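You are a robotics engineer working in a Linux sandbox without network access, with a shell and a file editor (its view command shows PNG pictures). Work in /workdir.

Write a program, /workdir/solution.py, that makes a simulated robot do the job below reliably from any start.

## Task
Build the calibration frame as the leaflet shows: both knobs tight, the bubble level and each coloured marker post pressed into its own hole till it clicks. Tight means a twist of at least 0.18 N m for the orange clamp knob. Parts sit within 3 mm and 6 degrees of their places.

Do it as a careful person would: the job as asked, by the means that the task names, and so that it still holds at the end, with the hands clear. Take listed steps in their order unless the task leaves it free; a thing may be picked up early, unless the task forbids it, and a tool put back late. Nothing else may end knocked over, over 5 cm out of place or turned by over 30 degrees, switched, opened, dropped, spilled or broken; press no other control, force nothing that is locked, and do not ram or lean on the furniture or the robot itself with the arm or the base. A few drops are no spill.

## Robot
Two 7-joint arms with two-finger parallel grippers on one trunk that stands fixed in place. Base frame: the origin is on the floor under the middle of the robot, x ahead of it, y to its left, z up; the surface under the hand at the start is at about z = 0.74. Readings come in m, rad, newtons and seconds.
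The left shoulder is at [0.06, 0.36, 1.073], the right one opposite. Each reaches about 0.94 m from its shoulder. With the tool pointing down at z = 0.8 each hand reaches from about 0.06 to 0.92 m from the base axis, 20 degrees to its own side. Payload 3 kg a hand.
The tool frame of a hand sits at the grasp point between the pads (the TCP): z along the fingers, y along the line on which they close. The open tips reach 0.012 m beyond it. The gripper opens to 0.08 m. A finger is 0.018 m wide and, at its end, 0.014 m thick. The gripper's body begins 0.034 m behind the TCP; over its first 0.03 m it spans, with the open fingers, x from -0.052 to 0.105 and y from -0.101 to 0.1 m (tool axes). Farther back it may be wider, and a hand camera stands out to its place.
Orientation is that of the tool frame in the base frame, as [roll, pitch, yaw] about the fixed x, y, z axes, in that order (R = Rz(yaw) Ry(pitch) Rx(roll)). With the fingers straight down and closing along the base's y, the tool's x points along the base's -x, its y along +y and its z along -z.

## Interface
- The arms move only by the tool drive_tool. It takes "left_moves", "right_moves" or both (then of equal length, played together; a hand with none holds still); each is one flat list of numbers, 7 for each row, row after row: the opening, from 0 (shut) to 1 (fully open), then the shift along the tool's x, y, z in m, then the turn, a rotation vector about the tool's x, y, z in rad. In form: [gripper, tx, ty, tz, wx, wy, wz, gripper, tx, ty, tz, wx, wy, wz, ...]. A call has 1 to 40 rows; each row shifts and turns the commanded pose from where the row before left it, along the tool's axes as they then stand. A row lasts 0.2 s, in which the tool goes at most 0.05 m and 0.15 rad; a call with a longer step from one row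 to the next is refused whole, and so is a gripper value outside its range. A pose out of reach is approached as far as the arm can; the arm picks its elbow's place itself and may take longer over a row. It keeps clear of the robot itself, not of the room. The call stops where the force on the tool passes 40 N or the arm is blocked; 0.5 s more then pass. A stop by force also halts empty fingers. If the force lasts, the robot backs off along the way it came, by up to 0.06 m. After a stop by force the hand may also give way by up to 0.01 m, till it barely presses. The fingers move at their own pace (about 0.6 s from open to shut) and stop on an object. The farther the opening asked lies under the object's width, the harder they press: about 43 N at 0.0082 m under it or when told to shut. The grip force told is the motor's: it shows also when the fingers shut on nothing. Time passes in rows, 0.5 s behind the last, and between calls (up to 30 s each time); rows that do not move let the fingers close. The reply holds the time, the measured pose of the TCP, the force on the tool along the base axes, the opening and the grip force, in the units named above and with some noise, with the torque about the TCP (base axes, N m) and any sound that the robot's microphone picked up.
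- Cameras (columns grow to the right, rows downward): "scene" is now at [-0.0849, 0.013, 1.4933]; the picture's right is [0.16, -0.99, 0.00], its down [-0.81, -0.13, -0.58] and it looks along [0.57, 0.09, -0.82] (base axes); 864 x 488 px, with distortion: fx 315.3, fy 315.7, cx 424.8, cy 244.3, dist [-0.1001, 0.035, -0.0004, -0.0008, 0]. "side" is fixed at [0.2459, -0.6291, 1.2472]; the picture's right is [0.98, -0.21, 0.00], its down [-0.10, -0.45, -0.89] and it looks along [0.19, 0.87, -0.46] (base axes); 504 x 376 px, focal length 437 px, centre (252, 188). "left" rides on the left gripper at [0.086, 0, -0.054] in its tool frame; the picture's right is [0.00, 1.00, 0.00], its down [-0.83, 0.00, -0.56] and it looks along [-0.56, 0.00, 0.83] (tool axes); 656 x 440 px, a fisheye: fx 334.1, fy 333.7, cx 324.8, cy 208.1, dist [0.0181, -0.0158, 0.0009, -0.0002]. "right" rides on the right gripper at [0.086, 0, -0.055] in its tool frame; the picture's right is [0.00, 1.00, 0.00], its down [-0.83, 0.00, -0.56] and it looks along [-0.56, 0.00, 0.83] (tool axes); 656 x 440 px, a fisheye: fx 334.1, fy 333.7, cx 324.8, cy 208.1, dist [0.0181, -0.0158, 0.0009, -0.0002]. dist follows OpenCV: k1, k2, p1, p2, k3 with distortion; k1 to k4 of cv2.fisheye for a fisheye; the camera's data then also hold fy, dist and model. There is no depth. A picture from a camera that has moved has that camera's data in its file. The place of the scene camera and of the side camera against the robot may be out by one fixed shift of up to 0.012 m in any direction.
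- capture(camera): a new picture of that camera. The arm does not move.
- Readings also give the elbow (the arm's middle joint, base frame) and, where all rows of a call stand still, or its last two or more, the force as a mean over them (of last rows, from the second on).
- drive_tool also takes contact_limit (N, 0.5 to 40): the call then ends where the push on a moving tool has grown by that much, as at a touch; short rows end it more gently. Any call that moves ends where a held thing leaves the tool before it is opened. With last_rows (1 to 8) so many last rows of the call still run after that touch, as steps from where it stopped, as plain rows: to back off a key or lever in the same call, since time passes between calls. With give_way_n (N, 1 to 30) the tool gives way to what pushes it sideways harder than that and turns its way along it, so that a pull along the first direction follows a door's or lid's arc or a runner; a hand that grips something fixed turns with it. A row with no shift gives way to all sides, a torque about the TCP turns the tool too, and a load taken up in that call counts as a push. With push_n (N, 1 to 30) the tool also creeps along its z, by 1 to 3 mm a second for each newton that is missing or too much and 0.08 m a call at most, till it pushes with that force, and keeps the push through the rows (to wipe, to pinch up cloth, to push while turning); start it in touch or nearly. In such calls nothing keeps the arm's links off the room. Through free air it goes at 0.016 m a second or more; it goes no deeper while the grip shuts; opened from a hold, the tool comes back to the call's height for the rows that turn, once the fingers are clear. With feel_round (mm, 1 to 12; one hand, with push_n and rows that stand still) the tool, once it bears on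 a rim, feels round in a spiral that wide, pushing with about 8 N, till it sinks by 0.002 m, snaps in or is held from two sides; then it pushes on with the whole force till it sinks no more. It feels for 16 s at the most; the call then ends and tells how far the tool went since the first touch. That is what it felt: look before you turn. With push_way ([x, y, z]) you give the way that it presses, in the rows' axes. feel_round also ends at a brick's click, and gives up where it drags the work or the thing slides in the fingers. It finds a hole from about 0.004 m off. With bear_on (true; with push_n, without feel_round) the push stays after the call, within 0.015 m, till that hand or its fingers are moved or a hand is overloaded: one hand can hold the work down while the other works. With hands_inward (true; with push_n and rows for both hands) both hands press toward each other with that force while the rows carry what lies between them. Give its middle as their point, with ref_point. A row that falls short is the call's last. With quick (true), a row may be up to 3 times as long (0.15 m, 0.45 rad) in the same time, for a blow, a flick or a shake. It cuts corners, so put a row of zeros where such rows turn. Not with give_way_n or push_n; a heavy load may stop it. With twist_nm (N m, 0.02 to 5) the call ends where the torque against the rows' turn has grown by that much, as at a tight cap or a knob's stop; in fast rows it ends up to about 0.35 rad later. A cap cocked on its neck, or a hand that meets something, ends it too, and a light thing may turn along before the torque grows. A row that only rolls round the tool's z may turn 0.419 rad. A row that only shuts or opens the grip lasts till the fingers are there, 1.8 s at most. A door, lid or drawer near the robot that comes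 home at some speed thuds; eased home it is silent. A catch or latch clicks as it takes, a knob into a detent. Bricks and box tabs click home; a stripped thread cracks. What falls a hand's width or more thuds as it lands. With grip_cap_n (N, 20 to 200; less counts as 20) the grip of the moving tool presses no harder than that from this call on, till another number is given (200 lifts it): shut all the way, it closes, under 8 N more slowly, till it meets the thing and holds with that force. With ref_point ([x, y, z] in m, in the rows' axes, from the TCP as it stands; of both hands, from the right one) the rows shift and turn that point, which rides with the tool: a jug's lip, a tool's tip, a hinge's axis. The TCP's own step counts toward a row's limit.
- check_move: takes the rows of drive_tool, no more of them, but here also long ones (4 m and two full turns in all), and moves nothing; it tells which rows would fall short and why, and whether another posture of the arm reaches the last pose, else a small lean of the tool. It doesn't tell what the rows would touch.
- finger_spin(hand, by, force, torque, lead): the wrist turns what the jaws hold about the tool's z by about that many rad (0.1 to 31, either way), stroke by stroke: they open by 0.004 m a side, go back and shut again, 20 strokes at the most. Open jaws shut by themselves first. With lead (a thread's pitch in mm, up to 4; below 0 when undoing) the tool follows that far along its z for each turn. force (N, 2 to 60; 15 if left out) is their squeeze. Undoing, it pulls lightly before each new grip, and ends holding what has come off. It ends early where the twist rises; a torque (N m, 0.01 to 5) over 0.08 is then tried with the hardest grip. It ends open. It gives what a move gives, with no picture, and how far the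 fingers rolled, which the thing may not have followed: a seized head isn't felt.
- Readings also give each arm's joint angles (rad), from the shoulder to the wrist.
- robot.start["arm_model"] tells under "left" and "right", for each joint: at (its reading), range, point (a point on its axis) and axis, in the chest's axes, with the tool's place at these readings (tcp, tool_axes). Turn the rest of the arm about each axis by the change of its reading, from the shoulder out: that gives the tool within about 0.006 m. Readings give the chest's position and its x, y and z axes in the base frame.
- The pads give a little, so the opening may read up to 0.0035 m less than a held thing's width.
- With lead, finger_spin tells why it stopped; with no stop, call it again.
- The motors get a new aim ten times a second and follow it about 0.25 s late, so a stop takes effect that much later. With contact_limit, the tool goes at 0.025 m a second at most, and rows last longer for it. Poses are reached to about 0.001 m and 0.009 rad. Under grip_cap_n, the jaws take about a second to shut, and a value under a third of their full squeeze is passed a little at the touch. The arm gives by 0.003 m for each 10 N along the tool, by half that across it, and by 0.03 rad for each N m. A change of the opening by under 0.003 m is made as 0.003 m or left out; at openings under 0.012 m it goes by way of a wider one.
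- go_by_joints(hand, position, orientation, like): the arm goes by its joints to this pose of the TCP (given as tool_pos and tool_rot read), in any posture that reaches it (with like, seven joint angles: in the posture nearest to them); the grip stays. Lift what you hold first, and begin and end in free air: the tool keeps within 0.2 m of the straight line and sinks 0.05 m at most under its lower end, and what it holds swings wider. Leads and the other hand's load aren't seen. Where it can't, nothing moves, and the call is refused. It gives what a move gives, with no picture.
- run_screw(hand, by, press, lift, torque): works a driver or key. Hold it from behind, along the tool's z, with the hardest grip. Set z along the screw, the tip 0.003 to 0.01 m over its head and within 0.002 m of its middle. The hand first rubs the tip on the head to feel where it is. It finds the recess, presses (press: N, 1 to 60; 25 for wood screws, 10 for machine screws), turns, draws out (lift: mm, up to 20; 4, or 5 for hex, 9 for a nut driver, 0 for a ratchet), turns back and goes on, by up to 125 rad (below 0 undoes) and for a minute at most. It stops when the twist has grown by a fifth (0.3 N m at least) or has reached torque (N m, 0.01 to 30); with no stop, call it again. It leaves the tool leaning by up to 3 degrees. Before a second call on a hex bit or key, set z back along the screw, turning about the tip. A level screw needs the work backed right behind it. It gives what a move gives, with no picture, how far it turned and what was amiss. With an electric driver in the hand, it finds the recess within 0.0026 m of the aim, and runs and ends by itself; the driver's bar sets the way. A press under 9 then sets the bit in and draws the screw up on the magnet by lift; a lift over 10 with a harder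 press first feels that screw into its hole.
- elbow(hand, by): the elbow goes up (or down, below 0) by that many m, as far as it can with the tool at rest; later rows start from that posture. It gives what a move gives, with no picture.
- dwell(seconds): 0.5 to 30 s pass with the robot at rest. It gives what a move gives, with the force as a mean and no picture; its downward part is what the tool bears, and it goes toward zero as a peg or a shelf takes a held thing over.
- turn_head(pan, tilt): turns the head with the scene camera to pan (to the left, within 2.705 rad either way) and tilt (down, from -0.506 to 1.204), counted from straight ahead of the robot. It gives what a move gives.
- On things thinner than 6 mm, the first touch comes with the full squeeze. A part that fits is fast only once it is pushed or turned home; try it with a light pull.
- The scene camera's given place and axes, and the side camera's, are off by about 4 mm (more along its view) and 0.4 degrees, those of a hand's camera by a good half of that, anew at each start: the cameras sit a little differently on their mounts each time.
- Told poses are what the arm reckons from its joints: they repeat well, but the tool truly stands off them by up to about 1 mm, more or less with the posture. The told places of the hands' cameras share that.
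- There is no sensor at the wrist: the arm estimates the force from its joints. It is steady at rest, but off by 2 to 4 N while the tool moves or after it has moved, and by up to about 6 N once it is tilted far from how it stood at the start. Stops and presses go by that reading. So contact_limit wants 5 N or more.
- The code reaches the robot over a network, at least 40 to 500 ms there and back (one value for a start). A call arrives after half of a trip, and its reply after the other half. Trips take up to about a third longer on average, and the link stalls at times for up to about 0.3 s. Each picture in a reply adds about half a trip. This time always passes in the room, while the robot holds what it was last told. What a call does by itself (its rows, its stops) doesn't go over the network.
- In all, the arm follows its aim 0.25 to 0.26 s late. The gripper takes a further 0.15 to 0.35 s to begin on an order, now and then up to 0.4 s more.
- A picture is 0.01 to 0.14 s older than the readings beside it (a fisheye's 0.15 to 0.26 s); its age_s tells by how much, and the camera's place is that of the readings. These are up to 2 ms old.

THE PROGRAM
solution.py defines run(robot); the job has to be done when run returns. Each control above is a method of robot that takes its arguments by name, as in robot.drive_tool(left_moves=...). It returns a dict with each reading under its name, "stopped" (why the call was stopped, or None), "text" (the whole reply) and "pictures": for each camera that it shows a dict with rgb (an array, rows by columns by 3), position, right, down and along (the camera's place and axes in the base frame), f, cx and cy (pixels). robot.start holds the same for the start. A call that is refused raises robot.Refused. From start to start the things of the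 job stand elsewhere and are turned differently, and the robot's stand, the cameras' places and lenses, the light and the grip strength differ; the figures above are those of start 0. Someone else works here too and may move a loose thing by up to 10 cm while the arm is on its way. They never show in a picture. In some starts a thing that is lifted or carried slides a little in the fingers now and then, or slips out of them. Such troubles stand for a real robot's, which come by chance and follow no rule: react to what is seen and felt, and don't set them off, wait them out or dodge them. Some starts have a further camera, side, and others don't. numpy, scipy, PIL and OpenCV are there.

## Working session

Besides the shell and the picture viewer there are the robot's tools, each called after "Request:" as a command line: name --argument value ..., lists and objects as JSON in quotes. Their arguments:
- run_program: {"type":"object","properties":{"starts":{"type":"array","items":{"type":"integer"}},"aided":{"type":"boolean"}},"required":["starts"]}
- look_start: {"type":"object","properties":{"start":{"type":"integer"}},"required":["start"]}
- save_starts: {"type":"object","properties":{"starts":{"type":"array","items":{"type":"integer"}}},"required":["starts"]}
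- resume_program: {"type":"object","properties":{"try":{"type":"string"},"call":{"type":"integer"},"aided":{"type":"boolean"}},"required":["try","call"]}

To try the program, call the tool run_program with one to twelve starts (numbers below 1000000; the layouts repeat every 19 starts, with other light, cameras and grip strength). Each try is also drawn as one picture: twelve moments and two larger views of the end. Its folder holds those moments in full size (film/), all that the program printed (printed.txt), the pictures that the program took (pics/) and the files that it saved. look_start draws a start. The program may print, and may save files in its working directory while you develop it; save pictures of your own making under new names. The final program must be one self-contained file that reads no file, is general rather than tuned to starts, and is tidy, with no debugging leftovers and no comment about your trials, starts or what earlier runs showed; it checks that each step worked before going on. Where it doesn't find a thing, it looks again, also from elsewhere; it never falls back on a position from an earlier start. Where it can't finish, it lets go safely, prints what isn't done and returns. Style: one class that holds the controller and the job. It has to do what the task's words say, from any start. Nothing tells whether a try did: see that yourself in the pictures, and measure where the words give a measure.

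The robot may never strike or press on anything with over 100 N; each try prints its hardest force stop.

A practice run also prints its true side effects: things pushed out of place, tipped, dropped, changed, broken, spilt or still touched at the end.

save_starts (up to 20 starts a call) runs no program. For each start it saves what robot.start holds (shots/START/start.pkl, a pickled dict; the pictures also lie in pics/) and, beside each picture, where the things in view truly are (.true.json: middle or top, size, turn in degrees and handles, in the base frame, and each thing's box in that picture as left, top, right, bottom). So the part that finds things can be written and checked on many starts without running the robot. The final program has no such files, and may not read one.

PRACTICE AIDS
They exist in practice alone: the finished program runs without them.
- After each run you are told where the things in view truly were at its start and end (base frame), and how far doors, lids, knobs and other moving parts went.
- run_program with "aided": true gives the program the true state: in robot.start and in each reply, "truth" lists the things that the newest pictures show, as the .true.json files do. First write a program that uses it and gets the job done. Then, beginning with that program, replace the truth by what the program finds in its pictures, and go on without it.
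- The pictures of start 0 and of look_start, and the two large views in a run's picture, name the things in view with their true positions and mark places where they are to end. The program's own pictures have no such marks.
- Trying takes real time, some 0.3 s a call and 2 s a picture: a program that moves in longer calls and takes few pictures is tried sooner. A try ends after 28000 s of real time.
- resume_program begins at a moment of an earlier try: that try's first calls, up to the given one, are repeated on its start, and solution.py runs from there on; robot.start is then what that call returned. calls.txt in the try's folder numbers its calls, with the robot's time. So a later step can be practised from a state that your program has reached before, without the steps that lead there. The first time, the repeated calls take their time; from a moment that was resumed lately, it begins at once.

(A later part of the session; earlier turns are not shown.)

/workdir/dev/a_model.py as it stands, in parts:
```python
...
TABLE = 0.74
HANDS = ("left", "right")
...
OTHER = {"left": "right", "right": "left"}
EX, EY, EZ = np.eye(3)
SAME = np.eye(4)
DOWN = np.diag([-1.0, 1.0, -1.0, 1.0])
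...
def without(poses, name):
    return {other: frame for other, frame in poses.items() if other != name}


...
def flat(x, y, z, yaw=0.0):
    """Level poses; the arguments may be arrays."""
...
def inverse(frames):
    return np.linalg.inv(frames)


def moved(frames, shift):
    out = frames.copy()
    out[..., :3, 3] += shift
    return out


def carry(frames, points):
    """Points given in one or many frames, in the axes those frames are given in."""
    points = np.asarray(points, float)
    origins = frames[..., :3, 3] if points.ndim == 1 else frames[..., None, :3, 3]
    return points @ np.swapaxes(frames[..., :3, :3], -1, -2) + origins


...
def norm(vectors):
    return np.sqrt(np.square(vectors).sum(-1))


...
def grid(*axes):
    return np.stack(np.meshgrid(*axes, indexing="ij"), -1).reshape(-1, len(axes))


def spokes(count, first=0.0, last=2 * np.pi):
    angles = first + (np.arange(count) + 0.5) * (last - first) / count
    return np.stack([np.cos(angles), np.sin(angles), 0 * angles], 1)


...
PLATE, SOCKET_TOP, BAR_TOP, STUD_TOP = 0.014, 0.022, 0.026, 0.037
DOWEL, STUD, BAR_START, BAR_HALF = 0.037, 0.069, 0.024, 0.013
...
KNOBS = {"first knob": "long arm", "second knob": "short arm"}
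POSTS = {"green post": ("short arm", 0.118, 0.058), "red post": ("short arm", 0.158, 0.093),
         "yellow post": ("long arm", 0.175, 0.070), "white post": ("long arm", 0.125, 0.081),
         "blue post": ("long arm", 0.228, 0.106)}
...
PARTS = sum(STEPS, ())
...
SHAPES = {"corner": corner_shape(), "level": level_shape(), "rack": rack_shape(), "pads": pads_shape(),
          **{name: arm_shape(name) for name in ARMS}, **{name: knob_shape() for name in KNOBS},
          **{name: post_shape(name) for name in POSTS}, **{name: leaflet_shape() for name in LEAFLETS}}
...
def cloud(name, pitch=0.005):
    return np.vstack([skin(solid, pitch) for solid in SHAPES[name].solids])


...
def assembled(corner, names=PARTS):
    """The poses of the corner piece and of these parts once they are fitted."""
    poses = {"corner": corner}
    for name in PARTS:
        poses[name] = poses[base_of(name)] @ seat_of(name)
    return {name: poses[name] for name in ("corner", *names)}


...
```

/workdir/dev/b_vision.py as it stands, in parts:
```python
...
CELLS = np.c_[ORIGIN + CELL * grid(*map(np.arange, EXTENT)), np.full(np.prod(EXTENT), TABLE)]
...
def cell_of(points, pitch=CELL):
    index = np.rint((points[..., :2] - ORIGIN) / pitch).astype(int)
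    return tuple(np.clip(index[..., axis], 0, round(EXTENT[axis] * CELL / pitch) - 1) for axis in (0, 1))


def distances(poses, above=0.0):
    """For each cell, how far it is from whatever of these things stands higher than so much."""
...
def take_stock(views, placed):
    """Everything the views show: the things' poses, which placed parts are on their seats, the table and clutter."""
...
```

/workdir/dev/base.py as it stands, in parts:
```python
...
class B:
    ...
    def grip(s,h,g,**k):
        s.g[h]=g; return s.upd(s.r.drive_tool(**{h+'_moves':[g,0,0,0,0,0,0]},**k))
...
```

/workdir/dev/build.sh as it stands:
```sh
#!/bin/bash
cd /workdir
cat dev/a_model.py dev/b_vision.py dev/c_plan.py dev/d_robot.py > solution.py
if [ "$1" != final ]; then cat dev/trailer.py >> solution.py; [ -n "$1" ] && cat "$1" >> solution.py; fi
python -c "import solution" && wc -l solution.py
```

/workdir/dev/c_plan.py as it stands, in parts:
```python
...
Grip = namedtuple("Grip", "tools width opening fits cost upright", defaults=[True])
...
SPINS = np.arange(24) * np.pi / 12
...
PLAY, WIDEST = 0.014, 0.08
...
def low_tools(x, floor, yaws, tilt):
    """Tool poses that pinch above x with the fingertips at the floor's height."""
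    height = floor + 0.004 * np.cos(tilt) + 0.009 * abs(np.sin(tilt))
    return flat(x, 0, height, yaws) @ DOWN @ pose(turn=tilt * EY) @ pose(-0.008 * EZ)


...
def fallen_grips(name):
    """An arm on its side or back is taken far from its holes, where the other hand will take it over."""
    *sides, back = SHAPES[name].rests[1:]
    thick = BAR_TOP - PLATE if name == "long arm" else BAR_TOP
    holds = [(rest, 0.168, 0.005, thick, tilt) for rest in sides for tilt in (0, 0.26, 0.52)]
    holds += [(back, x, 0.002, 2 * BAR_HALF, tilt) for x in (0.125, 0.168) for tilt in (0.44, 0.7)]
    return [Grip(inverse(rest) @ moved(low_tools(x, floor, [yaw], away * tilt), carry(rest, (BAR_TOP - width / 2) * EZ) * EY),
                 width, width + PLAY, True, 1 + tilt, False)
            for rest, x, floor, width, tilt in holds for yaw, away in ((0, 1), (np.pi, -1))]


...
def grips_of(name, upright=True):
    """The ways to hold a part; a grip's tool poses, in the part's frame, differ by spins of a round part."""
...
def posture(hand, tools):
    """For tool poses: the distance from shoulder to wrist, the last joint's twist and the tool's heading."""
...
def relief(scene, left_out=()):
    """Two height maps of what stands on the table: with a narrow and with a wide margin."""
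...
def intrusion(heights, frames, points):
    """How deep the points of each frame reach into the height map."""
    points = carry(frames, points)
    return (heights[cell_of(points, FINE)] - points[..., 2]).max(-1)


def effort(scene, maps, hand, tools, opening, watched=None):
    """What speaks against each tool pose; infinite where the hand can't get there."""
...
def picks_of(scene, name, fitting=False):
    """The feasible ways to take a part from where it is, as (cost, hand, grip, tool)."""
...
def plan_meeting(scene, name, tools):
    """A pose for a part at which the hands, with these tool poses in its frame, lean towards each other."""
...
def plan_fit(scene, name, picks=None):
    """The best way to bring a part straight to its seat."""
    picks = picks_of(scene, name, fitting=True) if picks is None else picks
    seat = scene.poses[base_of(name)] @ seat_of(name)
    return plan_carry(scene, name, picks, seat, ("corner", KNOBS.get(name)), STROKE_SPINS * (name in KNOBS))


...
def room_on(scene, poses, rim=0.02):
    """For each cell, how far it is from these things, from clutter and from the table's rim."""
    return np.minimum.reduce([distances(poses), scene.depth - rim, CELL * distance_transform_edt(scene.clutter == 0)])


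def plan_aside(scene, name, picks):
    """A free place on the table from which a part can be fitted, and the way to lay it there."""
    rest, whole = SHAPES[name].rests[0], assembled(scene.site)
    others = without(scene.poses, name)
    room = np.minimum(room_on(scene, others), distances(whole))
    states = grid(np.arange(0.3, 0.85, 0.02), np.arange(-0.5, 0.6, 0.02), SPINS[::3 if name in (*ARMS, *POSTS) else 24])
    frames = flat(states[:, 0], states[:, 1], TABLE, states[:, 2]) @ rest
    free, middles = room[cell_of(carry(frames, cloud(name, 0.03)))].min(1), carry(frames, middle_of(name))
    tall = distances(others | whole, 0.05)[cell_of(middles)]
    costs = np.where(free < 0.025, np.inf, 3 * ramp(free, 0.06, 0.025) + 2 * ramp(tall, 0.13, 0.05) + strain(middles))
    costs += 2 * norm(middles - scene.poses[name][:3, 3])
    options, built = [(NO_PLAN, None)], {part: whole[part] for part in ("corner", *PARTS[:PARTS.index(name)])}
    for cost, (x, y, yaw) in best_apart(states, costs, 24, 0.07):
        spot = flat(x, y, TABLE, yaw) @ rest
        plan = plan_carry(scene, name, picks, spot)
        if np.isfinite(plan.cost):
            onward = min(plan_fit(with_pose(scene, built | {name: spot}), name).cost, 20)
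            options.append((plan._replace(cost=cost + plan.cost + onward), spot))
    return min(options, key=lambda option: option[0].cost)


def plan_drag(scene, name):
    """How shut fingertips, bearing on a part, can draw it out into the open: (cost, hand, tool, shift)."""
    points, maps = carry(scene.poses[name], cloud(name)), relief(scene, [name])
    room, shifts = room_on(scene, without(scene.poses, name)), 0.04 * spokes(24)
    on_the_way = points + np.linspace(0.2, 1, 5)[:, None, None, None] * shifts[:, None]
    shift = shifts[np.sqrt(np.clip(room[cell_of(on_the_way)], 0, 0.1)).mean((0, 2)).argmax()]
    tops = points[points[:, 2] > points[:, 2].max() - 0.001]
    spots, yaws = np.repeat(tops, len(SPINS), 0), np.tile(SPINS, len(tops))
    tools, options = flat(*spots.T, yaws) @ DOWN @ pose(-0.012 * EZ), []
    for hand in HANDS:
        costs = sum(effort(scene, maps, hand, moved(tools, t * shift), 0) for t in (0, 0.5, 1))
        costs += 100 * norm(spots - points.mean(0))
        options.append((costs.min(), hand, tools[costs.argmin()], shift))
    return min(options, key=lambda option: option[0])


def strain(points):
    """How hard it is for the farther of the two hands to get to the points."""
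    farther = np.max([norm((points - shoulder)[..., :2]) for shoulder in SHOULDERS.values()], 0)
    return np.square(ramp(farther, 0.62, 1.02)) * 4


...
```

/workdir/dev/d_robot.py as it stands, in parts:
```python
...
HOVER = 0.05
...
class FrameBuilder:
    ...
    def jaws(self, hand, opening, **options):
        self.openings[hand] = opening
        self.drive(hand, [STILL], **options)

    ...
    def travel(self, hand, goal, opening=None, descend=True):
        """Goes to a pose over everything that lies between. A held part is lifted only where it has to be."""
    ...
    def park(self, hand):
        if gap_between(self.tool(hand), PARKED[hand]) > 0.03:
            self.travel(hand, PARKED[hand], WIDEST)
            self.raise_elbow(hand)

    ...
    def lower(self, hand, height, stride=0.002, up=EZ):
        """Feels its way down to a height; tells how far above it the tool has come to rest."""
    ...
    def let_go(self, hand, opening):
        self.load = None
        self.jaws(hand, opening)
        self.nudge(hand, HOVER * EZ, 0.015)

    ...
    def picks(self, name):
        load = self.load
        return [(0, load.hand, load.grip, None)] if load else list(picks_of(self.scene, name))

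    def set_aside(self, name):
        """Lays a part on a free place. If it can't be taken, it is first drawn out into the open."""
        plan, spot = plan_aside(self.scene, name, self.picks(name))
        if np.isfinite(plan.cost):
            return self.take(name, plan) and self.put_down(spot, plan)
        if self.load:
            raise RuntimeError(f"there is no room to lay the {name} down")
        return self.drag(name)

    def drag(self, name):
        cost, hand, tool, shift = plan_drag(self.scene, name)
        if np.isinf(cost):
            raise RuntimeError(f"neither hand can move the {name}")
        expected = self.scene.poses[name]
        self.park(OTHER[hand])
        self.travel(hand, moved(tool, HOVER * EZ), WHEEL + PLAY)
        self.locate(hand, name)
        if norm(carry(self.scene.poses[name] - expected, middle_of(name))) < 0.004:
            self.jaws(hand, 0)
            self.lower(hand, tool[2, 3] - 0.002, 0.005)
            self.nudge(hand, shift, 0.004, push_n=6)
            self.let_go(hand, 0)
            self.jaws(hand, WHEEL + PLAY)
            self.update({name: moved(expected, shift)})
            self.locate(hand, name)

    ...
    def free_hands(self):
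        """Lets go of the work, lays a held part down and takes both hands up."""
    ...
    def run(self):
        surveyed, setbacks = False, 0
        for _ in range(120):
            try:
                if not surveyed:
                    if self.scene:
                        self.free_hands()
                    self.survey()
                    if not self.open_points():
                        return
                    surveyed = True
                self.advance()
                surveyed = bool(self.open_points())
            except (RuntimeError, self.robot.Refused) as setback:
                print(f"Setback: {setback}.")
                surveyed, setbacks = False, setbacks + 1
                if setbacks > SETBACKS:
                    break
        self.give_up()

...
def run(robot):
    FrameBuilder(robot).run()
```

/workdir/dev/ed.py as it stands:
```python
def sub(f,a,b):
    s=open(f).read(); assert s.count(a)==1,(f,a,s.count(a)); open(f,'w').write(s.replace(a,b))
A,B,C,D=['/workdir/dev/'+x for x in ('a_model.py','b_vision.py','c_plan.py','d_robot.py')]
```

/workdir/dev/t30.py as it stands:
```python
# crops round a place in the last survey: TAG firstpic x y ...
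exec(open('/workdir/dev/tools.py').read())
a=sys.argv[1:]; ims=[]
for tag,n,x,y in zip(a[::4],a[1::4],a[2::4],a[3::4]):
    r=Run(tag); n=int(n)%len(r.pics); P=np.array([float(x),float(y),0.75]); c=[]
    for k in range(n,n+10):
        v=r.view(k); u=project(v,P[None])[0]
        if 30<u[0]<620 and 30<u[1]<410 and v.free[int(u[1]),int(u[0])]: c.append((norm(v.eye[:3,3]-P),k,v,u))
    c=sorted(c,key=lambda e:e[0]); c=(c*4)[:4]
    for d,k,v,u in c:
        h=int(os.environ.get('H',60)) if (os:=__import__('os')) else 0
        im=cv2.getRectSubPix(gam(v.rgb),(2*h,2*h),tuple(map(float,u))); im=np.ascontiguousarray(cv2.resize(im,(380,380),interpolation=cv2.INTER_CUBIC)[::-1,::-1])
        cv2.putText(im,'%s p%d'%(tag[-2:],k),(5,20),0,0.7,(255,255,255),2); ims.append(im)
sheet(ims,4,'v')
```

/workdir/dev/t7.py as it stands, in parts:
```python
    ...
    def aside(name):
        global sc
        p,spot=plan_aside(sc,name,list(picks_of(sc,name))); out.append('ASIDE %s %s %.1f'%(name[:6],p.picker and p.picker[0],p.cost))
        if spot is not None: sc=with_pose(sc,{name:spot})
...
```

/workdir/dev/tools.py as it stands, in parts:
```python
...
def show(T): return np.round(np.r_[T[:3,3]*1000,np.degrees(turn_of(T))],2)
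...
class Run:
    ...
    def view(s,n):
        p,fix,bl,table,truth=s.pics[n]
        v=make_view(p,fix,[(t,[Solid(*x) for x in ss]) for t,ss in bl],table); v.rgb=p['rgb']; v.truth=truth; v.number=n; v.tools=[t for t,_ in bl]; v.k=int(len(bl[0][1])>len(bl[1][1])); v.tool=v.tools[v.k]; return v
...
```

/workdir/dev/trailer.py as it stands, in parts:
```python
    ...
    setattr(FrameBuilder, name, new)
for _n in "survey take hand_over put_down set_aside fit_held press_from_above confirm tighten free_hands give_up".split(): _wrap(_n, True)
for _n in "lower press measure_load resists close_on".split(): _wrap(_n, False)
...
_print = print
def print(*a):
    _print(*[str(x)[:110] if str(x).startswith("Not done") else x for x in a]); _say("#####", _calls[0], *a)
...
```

```bash
cd /workdir; python - <<'E'
exec(open('/workdir/dev/ed.py').read())
sub(C,'''def plan_aside(scene, name, picks):
    """A free place on the table from which a part can be fitted, and the way to lay it there."""
    rest, whole = SHAPES[name].rests[0], assembled(scene.site)
''','''def plan_aside(scene, name, picks, rest):
    """A free place on the table from which a part can be fitted, and the way to lay it there."""
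    whole = assembled(scene.site)
''')
sub(D,"plan, spot = plan_aside(self.scene, name, self.picks(name))","plan, spot = plan_aside(self.scene, name, self.picks(name), SHAPES[name].rests[0])")
sub(D,'''        if self.load:
            raise RuntimeError(f"there is no room to lay the {name} down")
        return self.drag(name)
''','''        if self.load:
            raise RuntimeError(f"there is no room to lay the {name} down")
        return self.drag(name)

    def lay_anywhere(self):
        """The last resort for a held part: lowers it onto a free place, the way it is held, and lets go."""
        load = self.load
        rest = min([SAME, *SHAPES[load.name].rests], key=lambda rest: (rest @ inverse(load.frame))[2, 2])
        plan, spot = plan_aside(self.scene, load.name, self.picks(load.name), rest)
        if np.isfinite(plan.cost):
            self.park(OTHER[load.hand])
            self.travel(load.hand, moved(spot @ plan.place, HOVER * EZ))
        self.lower(load.hand, TABLE + 0.013, 0.005)
        self.let_go(load.hand, load.grip.opening)
''')
sub(D,'''        if self.load:
            self.park(OTHER[self.load.hand])
            self.set_aside(self.load.name)
''','''        if self.load:
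            self.park(OTHER[self.load.hand])
            with suppress(RuntimeError):
                self.set_aside(self.load.name)
        if self.load:
            self.lay_anywhere()
''')
sub(D,'''            if self.load:
                self.lower(self.load.hand, TABLE + 0.015, 0.005)
                self.let_go(self.load.hand, self.load.grip.opening)
            self.free_hands()
''','''            self.free_hands()
''')
E
sed -i 's/plan_aside(sc,name,list(picks_of(sc,name)))/plan_aside(sc,name,list(picks_of(sc,name)),SHAPES[name].rests[0])/' dev/t7.py
sed -i 's/"survey take hand_over put_down set_aside /"survey take hand_over put_down set_aside drag lay_anywhere /' dev/trailer.py
cat > dev/t32.py <<'E'
exec(open('/workdir/dev/tools.py').read())
import time
for tag,n,m,name in (('037_start22',-10,1,'short arm'),('037_start27',-20,0,'long arm'),('037_start24',-10,0,'long arm'),('037_start21',42,3,'second knob'),('037_start26',140,4,'green post')):
    f='/tmp/sc_%s.pkl'%tag
    try: sc=pickle.load(open(f,'rb'))
    except Exception:
        r=Run(tag); n%=len(r.pics); sc=take_stock([r.view(k) for k in range(n,n+10)],set(PARTS[:m])); pickle.dump(sc,open(f,'wb'))
    sc.failures=[]; sc.site=sc.poses['corner']
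    for it in range(3):
        t=time.time(); picks=list(picks_of(sc,name)); p=plan_fit(sc,name)
        print(tag,name,show(sc.poses[name]),'picks',len(picks),'fit %.1f'%p.cost,p.picker,p.placer)
        if np.isfinite(p.cost) and p.picker!=p.placer:
            g=grips_of(name,True)[0]; hold=g.tools[len(g.tools)//2]
            for giver in HANDS:
              for gr in ([p.grip] if name in POSTS else grips_of(name,False)[12:]):
                try:
                    M=plan_meeting(sc,name,{giver:gr.tools[0],OTHER[giver]:hold})
                    print('   meet',giver,show(gr.tools[0]),M[:3,3],[(h,(M@T)[:3,2].round(2),(M@T)[:3,0].round(2),np.round(posture(h,M@T)[:2],2)) for h,T in ((giver,gr.tools[0]),(OTHER[giver],hold))])
                except RuntimeError as e: print('   ',giver,show(gr.tools[0]),e)
        if picks: break
        c,h,tool,shift=plan_drag(sc,name); print('   drag %.1f'%c,h,show(tool),shift,'%.0fs'%(time.time()-t))
        sc.poses[name]=moved(sc.poses[name],shift)
E
python dev/t32.py
```

```text
037_start22 short arm [ 727.26  322.81  765.95 -172.22   52.3     0.04] picks 0 fit inf None None
   drag 2.4 left [808.8  263.04 777.9   68.88 166.3    0.  ] [-0.037   0.0153  0.    ] 0s
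037_start22 short arm [ 690.31  338.11  765.95 -172.22   52.3     0.04] picks 0 fit inf None None
   drag 1.8 left [774.25 281.95 777.9   68.88 166.3    0.  ] [-0.0317  0.0244  0.    ] 0s
037_start22 short arm [ 658.57  362.46  765.95 -172.22   52.3     0.04] picks 0 fit inf None None
   drag 1.8 left [742.52 306.3  777.9   68.88 166.3    0.  ] [-0.0153  0.037   0.    ] 0s
037_start27 long arm [ 499.93  291.66  765.94 -179.85   -7.44   -0.04] picks 4 fit 2.4 left right
   meet left [128.41   0.     9.31 -39.28  -0.   175.66] [ 0.6    -0.0306  0.8132] [('left', array([ 0.  , -0.98, -0.22]), array([-0.  ,  0.22, -0.98]), array([ 0.49, -0.72])), ('right', array([ 0.  ,  0.98, -0.22]), array([-0.  , -0.22, -0.98]), array([0.49, 0.74]))]
   meet left [128.41   0.     9.31   0.   -25.21   0.  ] [ 0.6    -0.0306  0.8132] [('left', array([ 0.  , -0.98, -0.22]), array([ 0.  , -0.22,  0.98]), array([0.49, 2.42])), ('right', array([ 0.  ,  0.98, -0.22]), array([-0.  , -0.22, -0.98]), array([0.49, 0.74]))]
   meet left [130.15   0.     9.02 -61.72  -0.   169.09] [ 0.6    -0.0481  0.7983] [('left', array([ 0.  , -0.94, -0.34]), array([-0.  ,  0.34, -0.94]), array([ 0.49, -0.67])), ('right', array([ 0.  ,  0.94, -0.34]), array([-0.  , -0.34, -0.94]), array([0.48, 0.71]))]
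   meet left [130.15   0.     9.02   0.   -40.11   0.  ] [ 0.6    -0.0481  0.7983] [('left', array([ 0.  , -0.94, -0.34]), array([ 0.  , -0.34,  0.94]), array([0.49, 2.47])), ('right', array([ 0.  ,  0.94, -0.34]), array([-0.  , -0.34, -0.94]), array([0.48, 0.71]))]
   meet left [171.41   0.     9.31 -39.28  -0.   175.66] [ 0.6    -0.0306  0.8132] [('left', array([ 0.  , -0.98, -0.22]), array([-0.  ,  0.22, -0.98]), array([ 0.48, -0.72])), ('right', array([ 0.  ,  0.98, -0.22]), array([-0.  , -0.22, -0.98]), array([0.49, 0.74]))]
   meet left [171.41   0.     9.31   0.   -25.21   0.  ] [ 0.6    -0.0306  0.8132] [('left', array([ 0.  , -0.98, -0.22]), array([ 0.  , -0.22,  0.98]), array([0.48, 2.42])), ('right', array([ 0.  ,  0.98, -0.22]), array([-0.  , -0.22, -0.98]), array([0.49, 0.74]))]
   meet left [173.15   0.     9.02 -61.72  -0.   169.09] [ 0.6    -0.0481  0.7983] [('left', array([ 0.  , -0.94, -0.34]), array([-0.  ,  0.34, -0.94]), array([ 0.48, -0.68])), ('right', array([ 0.  ,  0.94, -0.34]), array([-0.  , -0.34, -0.94]), array([0.48, 0.71]))]
   meet left [173.15   0.     9.02   0.   -40.11   0.  ] [ 0.6    -0.0481  0.7983] [('left', array([ 0.  , -0.94, -0.34]), array([ 0.  , -0.34,  0.94]), array([0.48, 2.46])), ('right', array([ 0.  ,  0.94, -0.34]), array([-0.  , -0.34, -0.94]), array([0.48, 0.71]))]
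   meet right [128.41   0.     9.31 -39.28  -0.   175.66] [0.6    0.0306 0.8132] [('right', array([-0.  ,  0.98, -0.22]), array([ 0.  , -0.22, -0.98]), array([0.49, 0.72])), ('left', array([ 0.  , -0.98, -0.22]), array([ 0.  ,  0.22, -0.98]), array([ 0.49, -0.74]))]
   meet right [128.41   0.     9.31   0.   -25.21   0.  ] [0.6    0.0306 0.8132] [('right', array([-0.  ,  0.98, -0.22]), array([-0.  ,  0.22,  0.98]), array([ 0.49, -2.42])), ('left', array([ 0.  , -0.98, -0.22]), array([ 0.  ,  0.22, -0.98]), array([ 0.49, -0.74]))]
   meet right [130.15   0.     9.02 -61.72  -0.   169.09] [0.6    0.0481 0.7983] [('right', array([-0.  ,  0.94, -0.34]), array([ 0.  , -0.34, -0.94]), array([0.49, 0.67])), ('left', array([-0.  , -0.94, -0.34]), array([ 0.  ,  0.34, -0.94]), array([ 0.48, -0.71]))]
   meet right [130.15   0.     9.02   0.   -40.11   0.  ] [0.6    0.0481 0.7983] [('right', array([-0.  ,  0.94, -0.34]), array([-0.  ,  0.34,  0.94]), array([ 0.49, -2.47])), ('left', array([-0.  , -0.94, -0.34]), array([ 0.  ,  0.34, -0.94]), array([ 0.48, -0.71]))]
   meet right [171.41   0.     9.31 -39.28  -0.   175.66] [0.6    0.0306 0.8132] [('right', array([-0.  ,  0.98, -0.22]), array([ 0.  , -0.22, -0.98]), array([0.48, 0.72])), ('left', array([ 0.  , -0.98, -0.22]), array([ 0.  ,  0.22, -0.98]), array([ 0.49, -0.74]))]
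   meet right [171.41   0.     9.31   0.   -25.21   0.  ] [0.6    0.0306 0.8132] [('right', array([-0.  ,  0.98, -0.22]), array([-0.  ,  0.22,  0.98]), array([ 0.48, -2.42])), ('left', array([ 0.  , -0.98, -0.22]), array([ 0.  ,  0.22, -0.98]), array([ 0.49, -0.74]))]
   meet right [173.15   0.     9.02 -61.72  -0.   169.09] [0.6    0.0481 0.7983] [('right', array([-0.  ,  0.94, -0.34]), array([ 0.  , -0.34, -0.94]), array([0.48, 0.68])), ('left', array([-0.  , -0.94, -0.34]), array([ 0.  ,  0.34, -0.94]), array([ 0.48, -0.71]))]
   meet right [173.15   0.     9.02   0.   -40.11   0.  ] [0.6    0.0481 0.7983] [('right', array([-0.  ,  0.94, -0.34]), array([-0.  ,  0.34,  0.94]), array([ 0.48, -2.46])), ('left', array([-0.  , -0.94, -0.34]), array([ 0.  ,  0.34, -0.94]), array([ 0.48, -0.71]))]
037_start24 long arm [674.2  227.88 740.05   0.13   0.01 153.95] picks 5 fit inf None None
037_start21 second knob [569.59 -16.5  740.14  -0.    -0.     0.  ] picks 0 fit inf None None
   drag 1.5 right [ 556.59  -12.17  765.14  127.28 -127.28   -0.  ] [-0.037   0.0153  0.    ] 0s
037_start21 second knob [532.63  -1.19 740.14  -0.    -0.     0.  ] picks 12 fit 0.1 right right
037_start26 green post [ 582.91   31.41  746.87  108.66   26.2  -115.01] picks 0 fit inf None None
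   drag inf left [540.29   9.59 771.11   0.   180.     0.  ] [ 0.0244 -0.0317  0.    ] 0s
037_start26 green post [ 607.26   -0.32  746.87  108.66   26.2  -115.01] picks 113 fit 1.2 left right
   meet left [-5.91  0.   14.86  0.   93.23  0.  ] [ 0.6  -0.06  0.83] [('left', array([ 0.  , -0.69, -0.73]), array([ 0.  ,  0.73, -0.69]), array([ 0.54, -0.42])), ('right', array([ 0.  ,  0.69, -0.73]), array([-0.  , -0.73, -0.69]), array([0.47, 0.62]))]
   meet right [-5.91  0.   14.86  0.   93.23  0.  ] [ 0.6  -0.03  0.83] [('right', array([ 0.  ,  0.69, -0.73]), array([ 0.  , -0.73, -0.69]), array([0.5 , 0.53])), ('left', array([ 0.  , -0.69, -0.73]), array([ 0.  ,  0.73, -0.69]), array([ 0.5 , -0.51]))]
```

```bash
cd /workdir; H=60 python dev/t30.py 037_start26 140 0.56 0.02
```

```text
(no output)
```

View /workdir/pics/v.png

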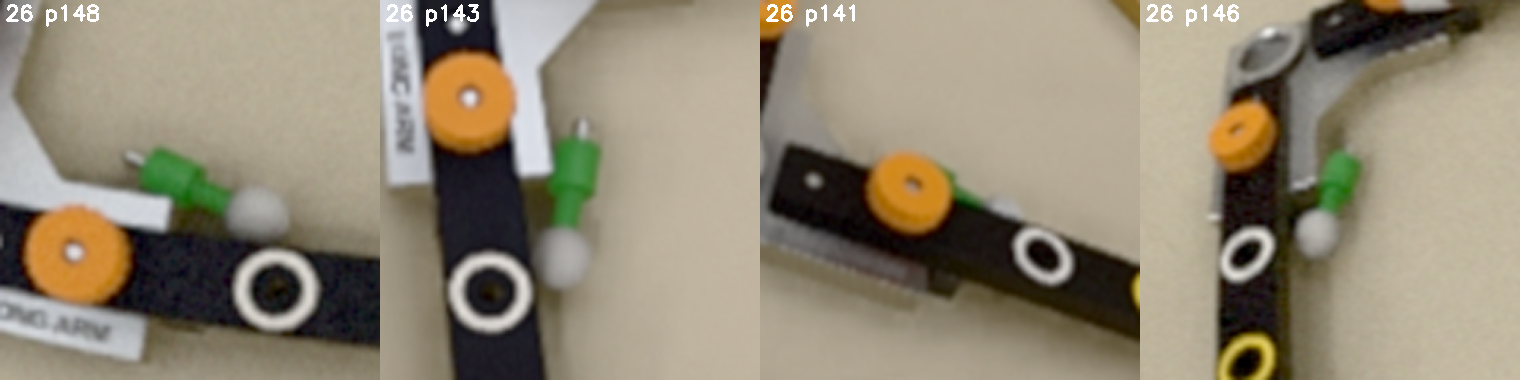

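```bash
cd /workdir; python - <<'E'
exec(open('/workdir/dev/ed.py').read())
s=open(C).read()
a=s.index("def plan_drag"); b=s.index("def strain")
s=s[:a]+'''def plan_drag(scene, name):
    """How shut fingertips, bearing on a part, can draw it out into the open: (cost, hand, tool, shift)."""
    points, maps, shifts = carry(scene.poses[name], cloud(name)), relief(scene, [name]), 0.04 * spokes(24)
    passed = points + np.linspace(0.2, 1, 5)[:, None, None, None] * shifts[:, None]
    room = room_on(scene, without(scene.poses, name))[cell_of(passed)]
    shift = shifts[np.sqrt(np.clip(room, 0, 0.1)).mean((0, 2)).argmax()]
    spots = CELLS[distances({name: scene.poses[name]}).ravel() < 0.006]
    tools = flat(spots[:, :1], spots[:, 1:2], TABLE + 0.012, SPINS[::2]).reshape(-1, 4, 4) @ DOWN
    tops = intrusion(relief(scene, without(scene.poses, name))[0], tools, grid([0], (-0.006, 0, 0.006), [0.012]))
    tools, options = moved(tools, tops[:, None] * EZ)[tops > 0.7 * tops.max()], [(np.inf, None, None, None)]
    for hand in HANDS:
        costs = sum(effort(scene, maps, hand, moved(tools, share * shift), 0) for share in (0, 0.5, 1))
        costs += 100 * norm(tools[:, :2, 3] - points.mean(0)[:2]) - 200 * tools[:, 2, 3]
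        options.append((costs.min(), hand, tools[costs.argmin()], shift))
    return min(options, key=lambda option: option[0])


'''+s[b:]
s=s.replace("options = moved(tools, tops[:, None] * EZ)[tops > 0.7 * tops.max()], [(np.inf, None, None, None)]","options = moved(tools, tops[:, None] * EZ)[tops > 0.4 * tops.max()], []")
s=s.replace("for x in (0.125, 0.168) for tilt in (0.44, 0.7)]","for x in (0.04, 0.125, 0.168) for tilt in (0.35, -0.2)]")
s=s.replace("""    holds = [(rest, 0.168, 0.005, thick, tilt) for rest in sides for tilt in (0, 0.26, 0.52)]
    holds += [(back, x, 0.002, 2 * BAR_HALF, tilt) for x in (0.04, 0.125, 0.168) for tilt in (0.35, -0.2)]
    return [Grip(inverse(rest) @ moved(low_tools(x, floor, [yaw], away * tilt), carry(rest, (BAR_TOP - width / 2) * EZ) * EY),
                 width, width + PLAY, True, 1 + tilt, False)
            for rest, x, floor, width, tilt in holds for yaw, away in ((0, 1), (np.pi, -1))]
""","""    holds = [(rest, low_tools(0.168, 0.005, [yaw], np.cos(yaw) * tilt), thick, 1 + tilt)
             for rest, yaw, tilt in product(sides, (0, np.pi), (0, 0.26, 0.52))]
    holds += [(back, low_tools(x, 0.002, [yaw], tilt), 2 * BAR_HALF, 2 - tilt + (x < 0.1))
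              for x, yaw, tilt in product((0.04, 0.125, 0.168), (0, np.pi), (0.35, -0.2))]
    return [Grip(inverse(rest) @ moved(tools, carry(rest, (BAR_TOP - width / 2) * EZ) * EY),
                 width, width + PLAY, True, cost, False) for rest, tools, width, cost in holds]
""")
open(C,'w').write(s)
sub(D,"self.lower(hand, tool[2, 3] - 0.002, 0.005)","self.lower(hand, tool[2, 3] - 0.004, 0.005)")
E
python dev/t32.py | cut -c1-250 | grep -v "meet right"
```

```text
037_start22 short arm [ 727.26  322.81  765.95 -172.22   52.3     0.04] picks 4 fit inf None None
037_start27 long arm [ 499.93  291.66  765.94 -179.85   -7.44   -0.04] picks 7 fit 2.6 left right
   meet left [ 42.74   0.     9.64 -31.34  -0.   177.25] [ 0.6    -0.0544  0.8319] [('left', array([ 0.  , -0.98, -0.17]), array([-0.  ,  0.17, -0.98]), array([ 0.53, -0.72])), ('right', array([ 0.  ,  0.98, -0.17]), array([-0.  , -0.17, -0.98]), arr
   meet left [  38.41    0.     10.45  -17.97    0.   -179.1 ] [0.6    0.014  1.0095] [('left', array([ 0. , -1. , -0.1]), array([-0. , -0.1,  1. ]), array([0.48, 2.38])), ('right', array([ 0. ,  1. , -0.1]), array([-0. ,  0.1,  1. ]), array([ 0.49, 
   meet left [37.26  0.    9.64  0.   20.05  0.  ] [0.6    0.0244 1.0081] [('left', array([-0.  , -0.98, -0.17]), array([ 0.  ,  0.17, -0.98]), array([ 0.48, -0.74])), ('right', array([ 0.  ,  0.98, -0.17]), array([-0.  ,  0.17,  0.98]), array([ 0.48
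   meet left [ 41.59   0.    10.45   0.   -11.46   0.  ] [ 0.6    -0.014   0.8305] [('left', array([ 0. , -1. , -0.1]), array([ 0. , -0.1,  1. ]), array([0.52, 2.39])), ('right', array([ 0. ,  1. , -0.1]), array([-0. , -0.1, -1. ]), array([0.49, 0.76
   meet left [127.74   0.     9.64 -31.34  -0.   177.25] [ 0.6    -0.0244  0.8319] [('left', array([ 0.  , -0.98, -0.17]), array([-0.  ,  0.17, -0.98]), array([ 0.49, -0.73])), ('right', array([ 0.  ,  0.98, -0.17]), array([-0.  , -0.17, -0.98]), arr
   meet left [ 123.41    0.     10.45  -17.97    0.   -179.1 ] [0.6    0.014  1.0095] [('left', array([ 0. , -1. , -0.1]), array([-0. , -0.1,  1. ]), array([0.51, 2.39])), ('right', array([ 0. ,  1. , -0.1]), array([-0. ,  0.1,  1. ]), array([ 0.49, 
   meet left [122.26   0.     9.64   0.    20.05   0.  ] [0.6    0.0244 1.0081] [('left', array([-0.  , -0.98, -0.17]), array([ 0.  ,  0.17, -0.98]), array([ 0.5 , -0.73])), ('right', array([ 0.  ,  0.98, -0.17]), array([-0.  ,  0.17,  0.98]), array(
   meet left [126.59   0.    10.45   0.   -11.46   0.  ] [ 0.6    -0.014   0.8305] [('left', array([ 0. , -1. , -0.1]), array([ 0. , -0.1,  1. ]), array([0.49, 2.39])), ('right', array([ 0. ,  1. , -0.1]), array([-0. , -0.1, -1. ]), array([0.49, 0.76
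   meet left [170.74   0.     9.64 -31.34  -0.   177.25] [ 0.6    -0.0244  0.8319] [('left', array([ 0.  , -0.98, -0.17]), array([-0.  ,  0.17, -0.98]), array([ 0.48, -0.73])), ('right', array([ 0.  ,  0.98, -0.17]), array([-0.  , -0.17, -0.98]), arr
   meet left [ 166.41    0.     10.45  -17.97    0.   -179.1 ] [0.6    0.014  1.0095] [('left', array([ 0. , -1. , -0.1]), array([-0. , -0.1,  1. ]), array([0.53, 2.39])), ('right', array([ 0. ,  1. , -0.1]), array([-0. ,  0.1,  1. ]), array([ 0.49, 
   meet left [165.26   0.     9.64   0.    20.05   0.  ] [0.6    0.0244 1.0481] [('left', array([-0.  , -0.98, -0.17]), array([ 0.  ,  0.17, -0.98]), array([ 0.51, -0.73])), ('right', array([ 0.  ,  0.98, -0.17]), array([-0.  ,  0.17,  0.98]), array(
   meet left [169.59   0.    10.45   0.   -11.46   0.  ] [ 0.6    -0.014   0.8305] [('left', array([ 0. , -1. , -0.1]), array([ 0. , -0.1,  1. ]), array([0.48, 2.39])), ('right', array([ 0. ,  1. , -0.1]), array([-0. , -0.1, -1. ]), array([0.49, 0.76
037_start24 long arm [674.2  227.88 740.05   0.13   0.01 153.95] picks 5 fit inf None None
037_start21 second knob [569.59 -16.5  740.14  -0.    -0.     0.  ] picks 0 fit inf None None
   drag -151.6 right [ 555.    -10.    766.14  127.28 -127.28   -0.  ] [-0.037   0.0153  0.    ] 0s
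037_start21 second knob [532.63  -1.19 740.14  -0.    -0.     0.  ] picks 12 fit 0.1 right right
037_start26 green post [ 582.91   31.41  746.87  108.66   26.2  -115.01] picks 0 fit inf None None
   drag -152.0 left [555.    15.   768.59  90.   155.88   0.  ] [ 0.0244 -0.0317  0.    ] 0s
037_start26 green post [ 607.26   -0.32  746.87  108.66   26.2  -115.01] picks 113 fit 1.2 left right
   meet left [-5.91  0.   14.86  0.   93.23  0.  ] [ 0.6  -0.06  0.83] [('left', array([ 0.  , -0.69, -0.73]), array([ 0.  ,  0.73, -0.69]), array([ 0.54, -0.42])), ('right', array([ 0.  ,  0.69, -0.73]), array([-0.  , -0.73, -0.69]), array([0.47, 0.
```

```bash
cd /workdir; cat dev/m_arm.py; cat > dev/m_res.py <<'E'
def _main(b):
    t = b.reading["time"]
    placed, goal = (0, "long arm") if t < 200 else (1, "short arm") if t < 400 else (3, "second knob") if t < 700 else (4, "level")
    b.placed = set(PARTS[:placed]); b.tight = list(KNOBS) * (placed > 3)
    for h in HANDS: b.jaws(h, 0.05)
    old = b.advance
    def advance():
        if goal in b.scene.fitted: raise KeyError("done")
        old()
    b.advance = advance
    try: b.run()
    except KeyError as e: _print(e)
E
dev/build.sh dev/m_res.py; for s in 27:68 22:180 21:230 26:832; do grep "^${s#*:}\b" runs/037_start${s%:*}/calls.txt | cut -c1-80; done
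```

```text
def _main(b):
    b.survey()
    for _ in range(6):
        try:
            b.advance()
        except RuntimeError as e:
            print(e); b.free_hands(); b.survey()
        if "long arm" in b.scene.fitted: break
1939 solution.py
68 156.8 s drive_tool
180 368.7 s drive_tool
230 456.5 s drive_tool
832 1805.4 s drive_tool
```

Request:
resume_program --try "037_start27" --call 68 --aided true

```text
start 27: the program ran to its end; ended at 1125 s after 444 calls; force stops 0; side effects: none; picture: runs/038_start27/film.png
truly, at the start (base frame, m): steel corner piece middle [0.594, 0.12, 0.758], turned 74.0 degrees; long frame arm middle [0.68, 0.448, 0.753], turned 105.0 degrees; short frame arm middle [0.495, 0.305, 0.753], turned 32.0 degrees; orange clamp knob middle [0.532, -0.047, 0.746], turned -165.0 degrees; orange clamp knob middle [0.47, 0.154, 0.746], turned 30.0 degrees; bubble level middle [0.679, -0.018, 0.75], turned -30.0 degrees; yellow marker post middle [0.479, 0.081, 0.748], turned 124.0 degrees; red marker post middle [0.547, -0.18, 0.791], turned 180.0 degrees; green marker post middle [0.633, -0.081, 0.748], turned 174.0 degrees; blue marker post middle [0.643, -0.18, 0.797], turned 180.0 degrees; white marker post middle [0.691, -0.18, 0.785], turned 180.0 degrees; calibration frame leaflet middle [0.846, 0.145, 0.873], turned -88.0 degrees
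truly, at the end (base frame, m): steel corner piece middle [0.524, 0.293, 0.758], turned -76.0 degrees; long frame arm middle [0.522, 0.185, 0.753], turned -75.0 degrees; short frame arm middle [0.481, 0.441, 0.753], turned -90.0 degrees; orange clamp knob middle [0.532, -0.047, 0.746], turned -165.0 degrees; orange clamp knob middle [0.47, 0.154, 0.746], turned 30.0 degrees; bubble level middle [0.679, -0.018, 0.75], turned -30.0 degrees; yellow marker post middle [0.479, 0.081, 0.748], turned 124.0 degrees; red marker post middle [0.461, -0.052, 0.748], turned -179.0 degrees; green marker post middle [0.633, -0.081, 0.748], turned 174.0 degrees; blue marker post middle [0.643, -0.18, 0.797], turned 180.0 degrees; white marker post middle [0.691, -0.18, 0.785], turned 180.0 degrees; calibration frame leaflet middle [0.853, 0.143, 0.873], turned -89.0 degrees; white spacer middle [0.495, -0.53, 0.753], turned -90.0 degrees; white spacer middle [0.495, -0.475, 0.753], turned -90.0 degrees
Setback: the long arm is not held as it should be.
Setback: the long arm does not go down onto its seat.
Setback: the corner slipped out of the fingers.
'done'
calls 444 pics 66 sim 1125 real 976 cpu 190 asides 5
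```

Request:
resume_program --try "037_start21" --call 230 --aided true

```text
start 21: the program ran to its end; ended at 643 s after 84 calls; force stops 0; side effects: none; picture: runs/039_start21/film.png
truly, at the start (base frame, m): steel corner piece middle [0.632, 0.019, 0.758], turned -174.0 degrees; long frame arm middle [0.672, 0.282, 0.753], turned 60.0 degrees; short frame arm middle [0.505, 0.021, 0.753], turned 100.0 degrees; orange clamp knob middle [0.524, 0.234, 0.746], turned 82.0 degrees; orange clamp knob middle [0.786, 0.149, 0.746], turned -162.0 degrees; bubble level middle [0.834, -0.157, 0.75], turned 131.0 degrees; yellow marker post middle [0.583, -0.136, 0.748], turned 20.0 degrees; red marker post middle [0.597, -0.28, 0.791], turned 180.0 degrees; green marker post middle [0.573, -0.38, 0.748], turned -121.0 degrees; blue marker post middle [0.693, -0.28, 0.797], turned 180.0 degrees; white marker post middle [0.741, -0.28, 0.785], turned 180.0 degrees; calibration frame leaflet middle [0.942, 0.106, 0.873], turned -89.0 degrees; white spacer middle [0.545, -0.575, 0.753], turned -90.0 degrees; white spacer middle [0.545, -0.63, 0.753], turned -90.0 degrees; battery pack middle [0.635, -0.6, 0.751], turned -90.0 degrees
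truly, at the end (base frame, m): steel corner piece middle [0.592, -0.018, 0.758], turned 119.0 degrees; long frame arm middle [0.569, 0.088, 0.753], turned 119.0 degrees; short frame arm middle [0.547, -0.078, 0.753], turned -151.0 degrees; orange clamp knob middle [0.573, -0.063, 0.777], turned -99.0 degrees; orange clamp knob middle [0.6, 0.03, 0.778], turned -180.0 degrees; bubble level middle [0.834, -0.157, 0.75], turned 131.0 degrees; yellow marker post middle [0.628, -0.146, 0.749], turned 57.0 degrees; red marker post middle [0.597, -0.28, 0.791], turned 180.0 degrees; green marker post middle [0.573, -0.38, 0.748], turned -121.0 degrees; blue marker post middle [0.693, -0.28, 0.797], turned 180.0 degrees; white marker post middle [0.741, -0.28, 0.785], turned 180.0 degrees; calibration frame leaflet middle [0.942, 0.106, 0.873], turned -89.0 degrees
'done'
calls 84 pics 15 sim 642 real 234 cpu 47 asides 1
```

Request:
resume_program --try "037_start22" --call 180 --aided true

```text
start 22: the program ran to its end; ended at 821 s after 236 calls; force stops 0; side effects: none; picture: runs/040_start22/film.png
truly, at the start (base frame, m): steel corner piece middle [0.752, 0.173, 0.758], turned -118.0 degrees; long frame arm middle [0.769, 0.538, 0.753], turned 156.0 degrees; short frame arm middle [0.71, 0.359, 0.753], turned -53.0 degrees; orange clamp knob middle [0.619, 0.198, 0.746], turned 14.0 degrees; orange clamp knob middle [0.659, 0.04, 0.746], turned -3.0 degrees; bubble level middle [0.788, 0.053, 0.75], turned -86.0 degrees; yellow marker post middle [0.753, -0.093, 0.748], turned 166.0 degrees; red marker post middle [0.647, -0.13, 0.791], turned 180.0 degrees; green marker post middle [0.546, 0.237, 0.748], turned 132.0 degrees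; blue marker post middle [0.743, -0.13, 0.797], turned 180.0 degrees; white marker post middle [0.791, -0.13, 0.785], turned 180.0 degrees; white spacer middle [0.595, -0.425, 0.753], turned -90.0 degrees; battery pack middle [0.685, -0.45, 0.751], turned -90.0 degrees; motor board middle [0.775, -0.45, 0.749], turned -90.0 degrees; white spacer middle [0.595, -0.48, 0.753], turned -90.0 degrees; gear motor middle [0.685, -0.573, 0.752], turned 90.0 degrees
truly, at the end (base frame, m): steel corner piece middle [0.69, 0.141, 0.758], turned -118.0 degrees; long frame arm middle [0.612, 0.065, 0.753], turned -120.0 degrees; short frame arm middle [0.764, 0.134, 0.753], turned -30.0 degrees; orange clamp knob middle [0.619, 0.198, 0.746], turned 14.0 degrees; orange clamp knob middle [0.659, 0.04, 0.746], turned -3.0 degrees; bubble level middle [0.788, 0.053, 0.75], turned -86.0 degrees; yellow marker post middle [0.753, -0.093, 0.748], turned 166.0 degrees; red marker post middle [0.647, -0.13, 0.791], turned 180.0 degrees; green marker post middle [0.546, 0.237, 0.748], turned 132.0 degrees; blue marker post middle [0.743, -0.13, 0.797], turned 180.0 degrees; white marker post middle [0.791, -0.13, 0.785], turned 180.0 degrees; calibration frame leaflet middle [0.986, 0.18, 0.873], turned -104.0 degrees
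Setback: the right hand falls short of its aim.
Setback: the short arm slipped out of the fingers.
'done'
calls 236 pics 34 sim 820 real 601 cpu 87 asides 4
```

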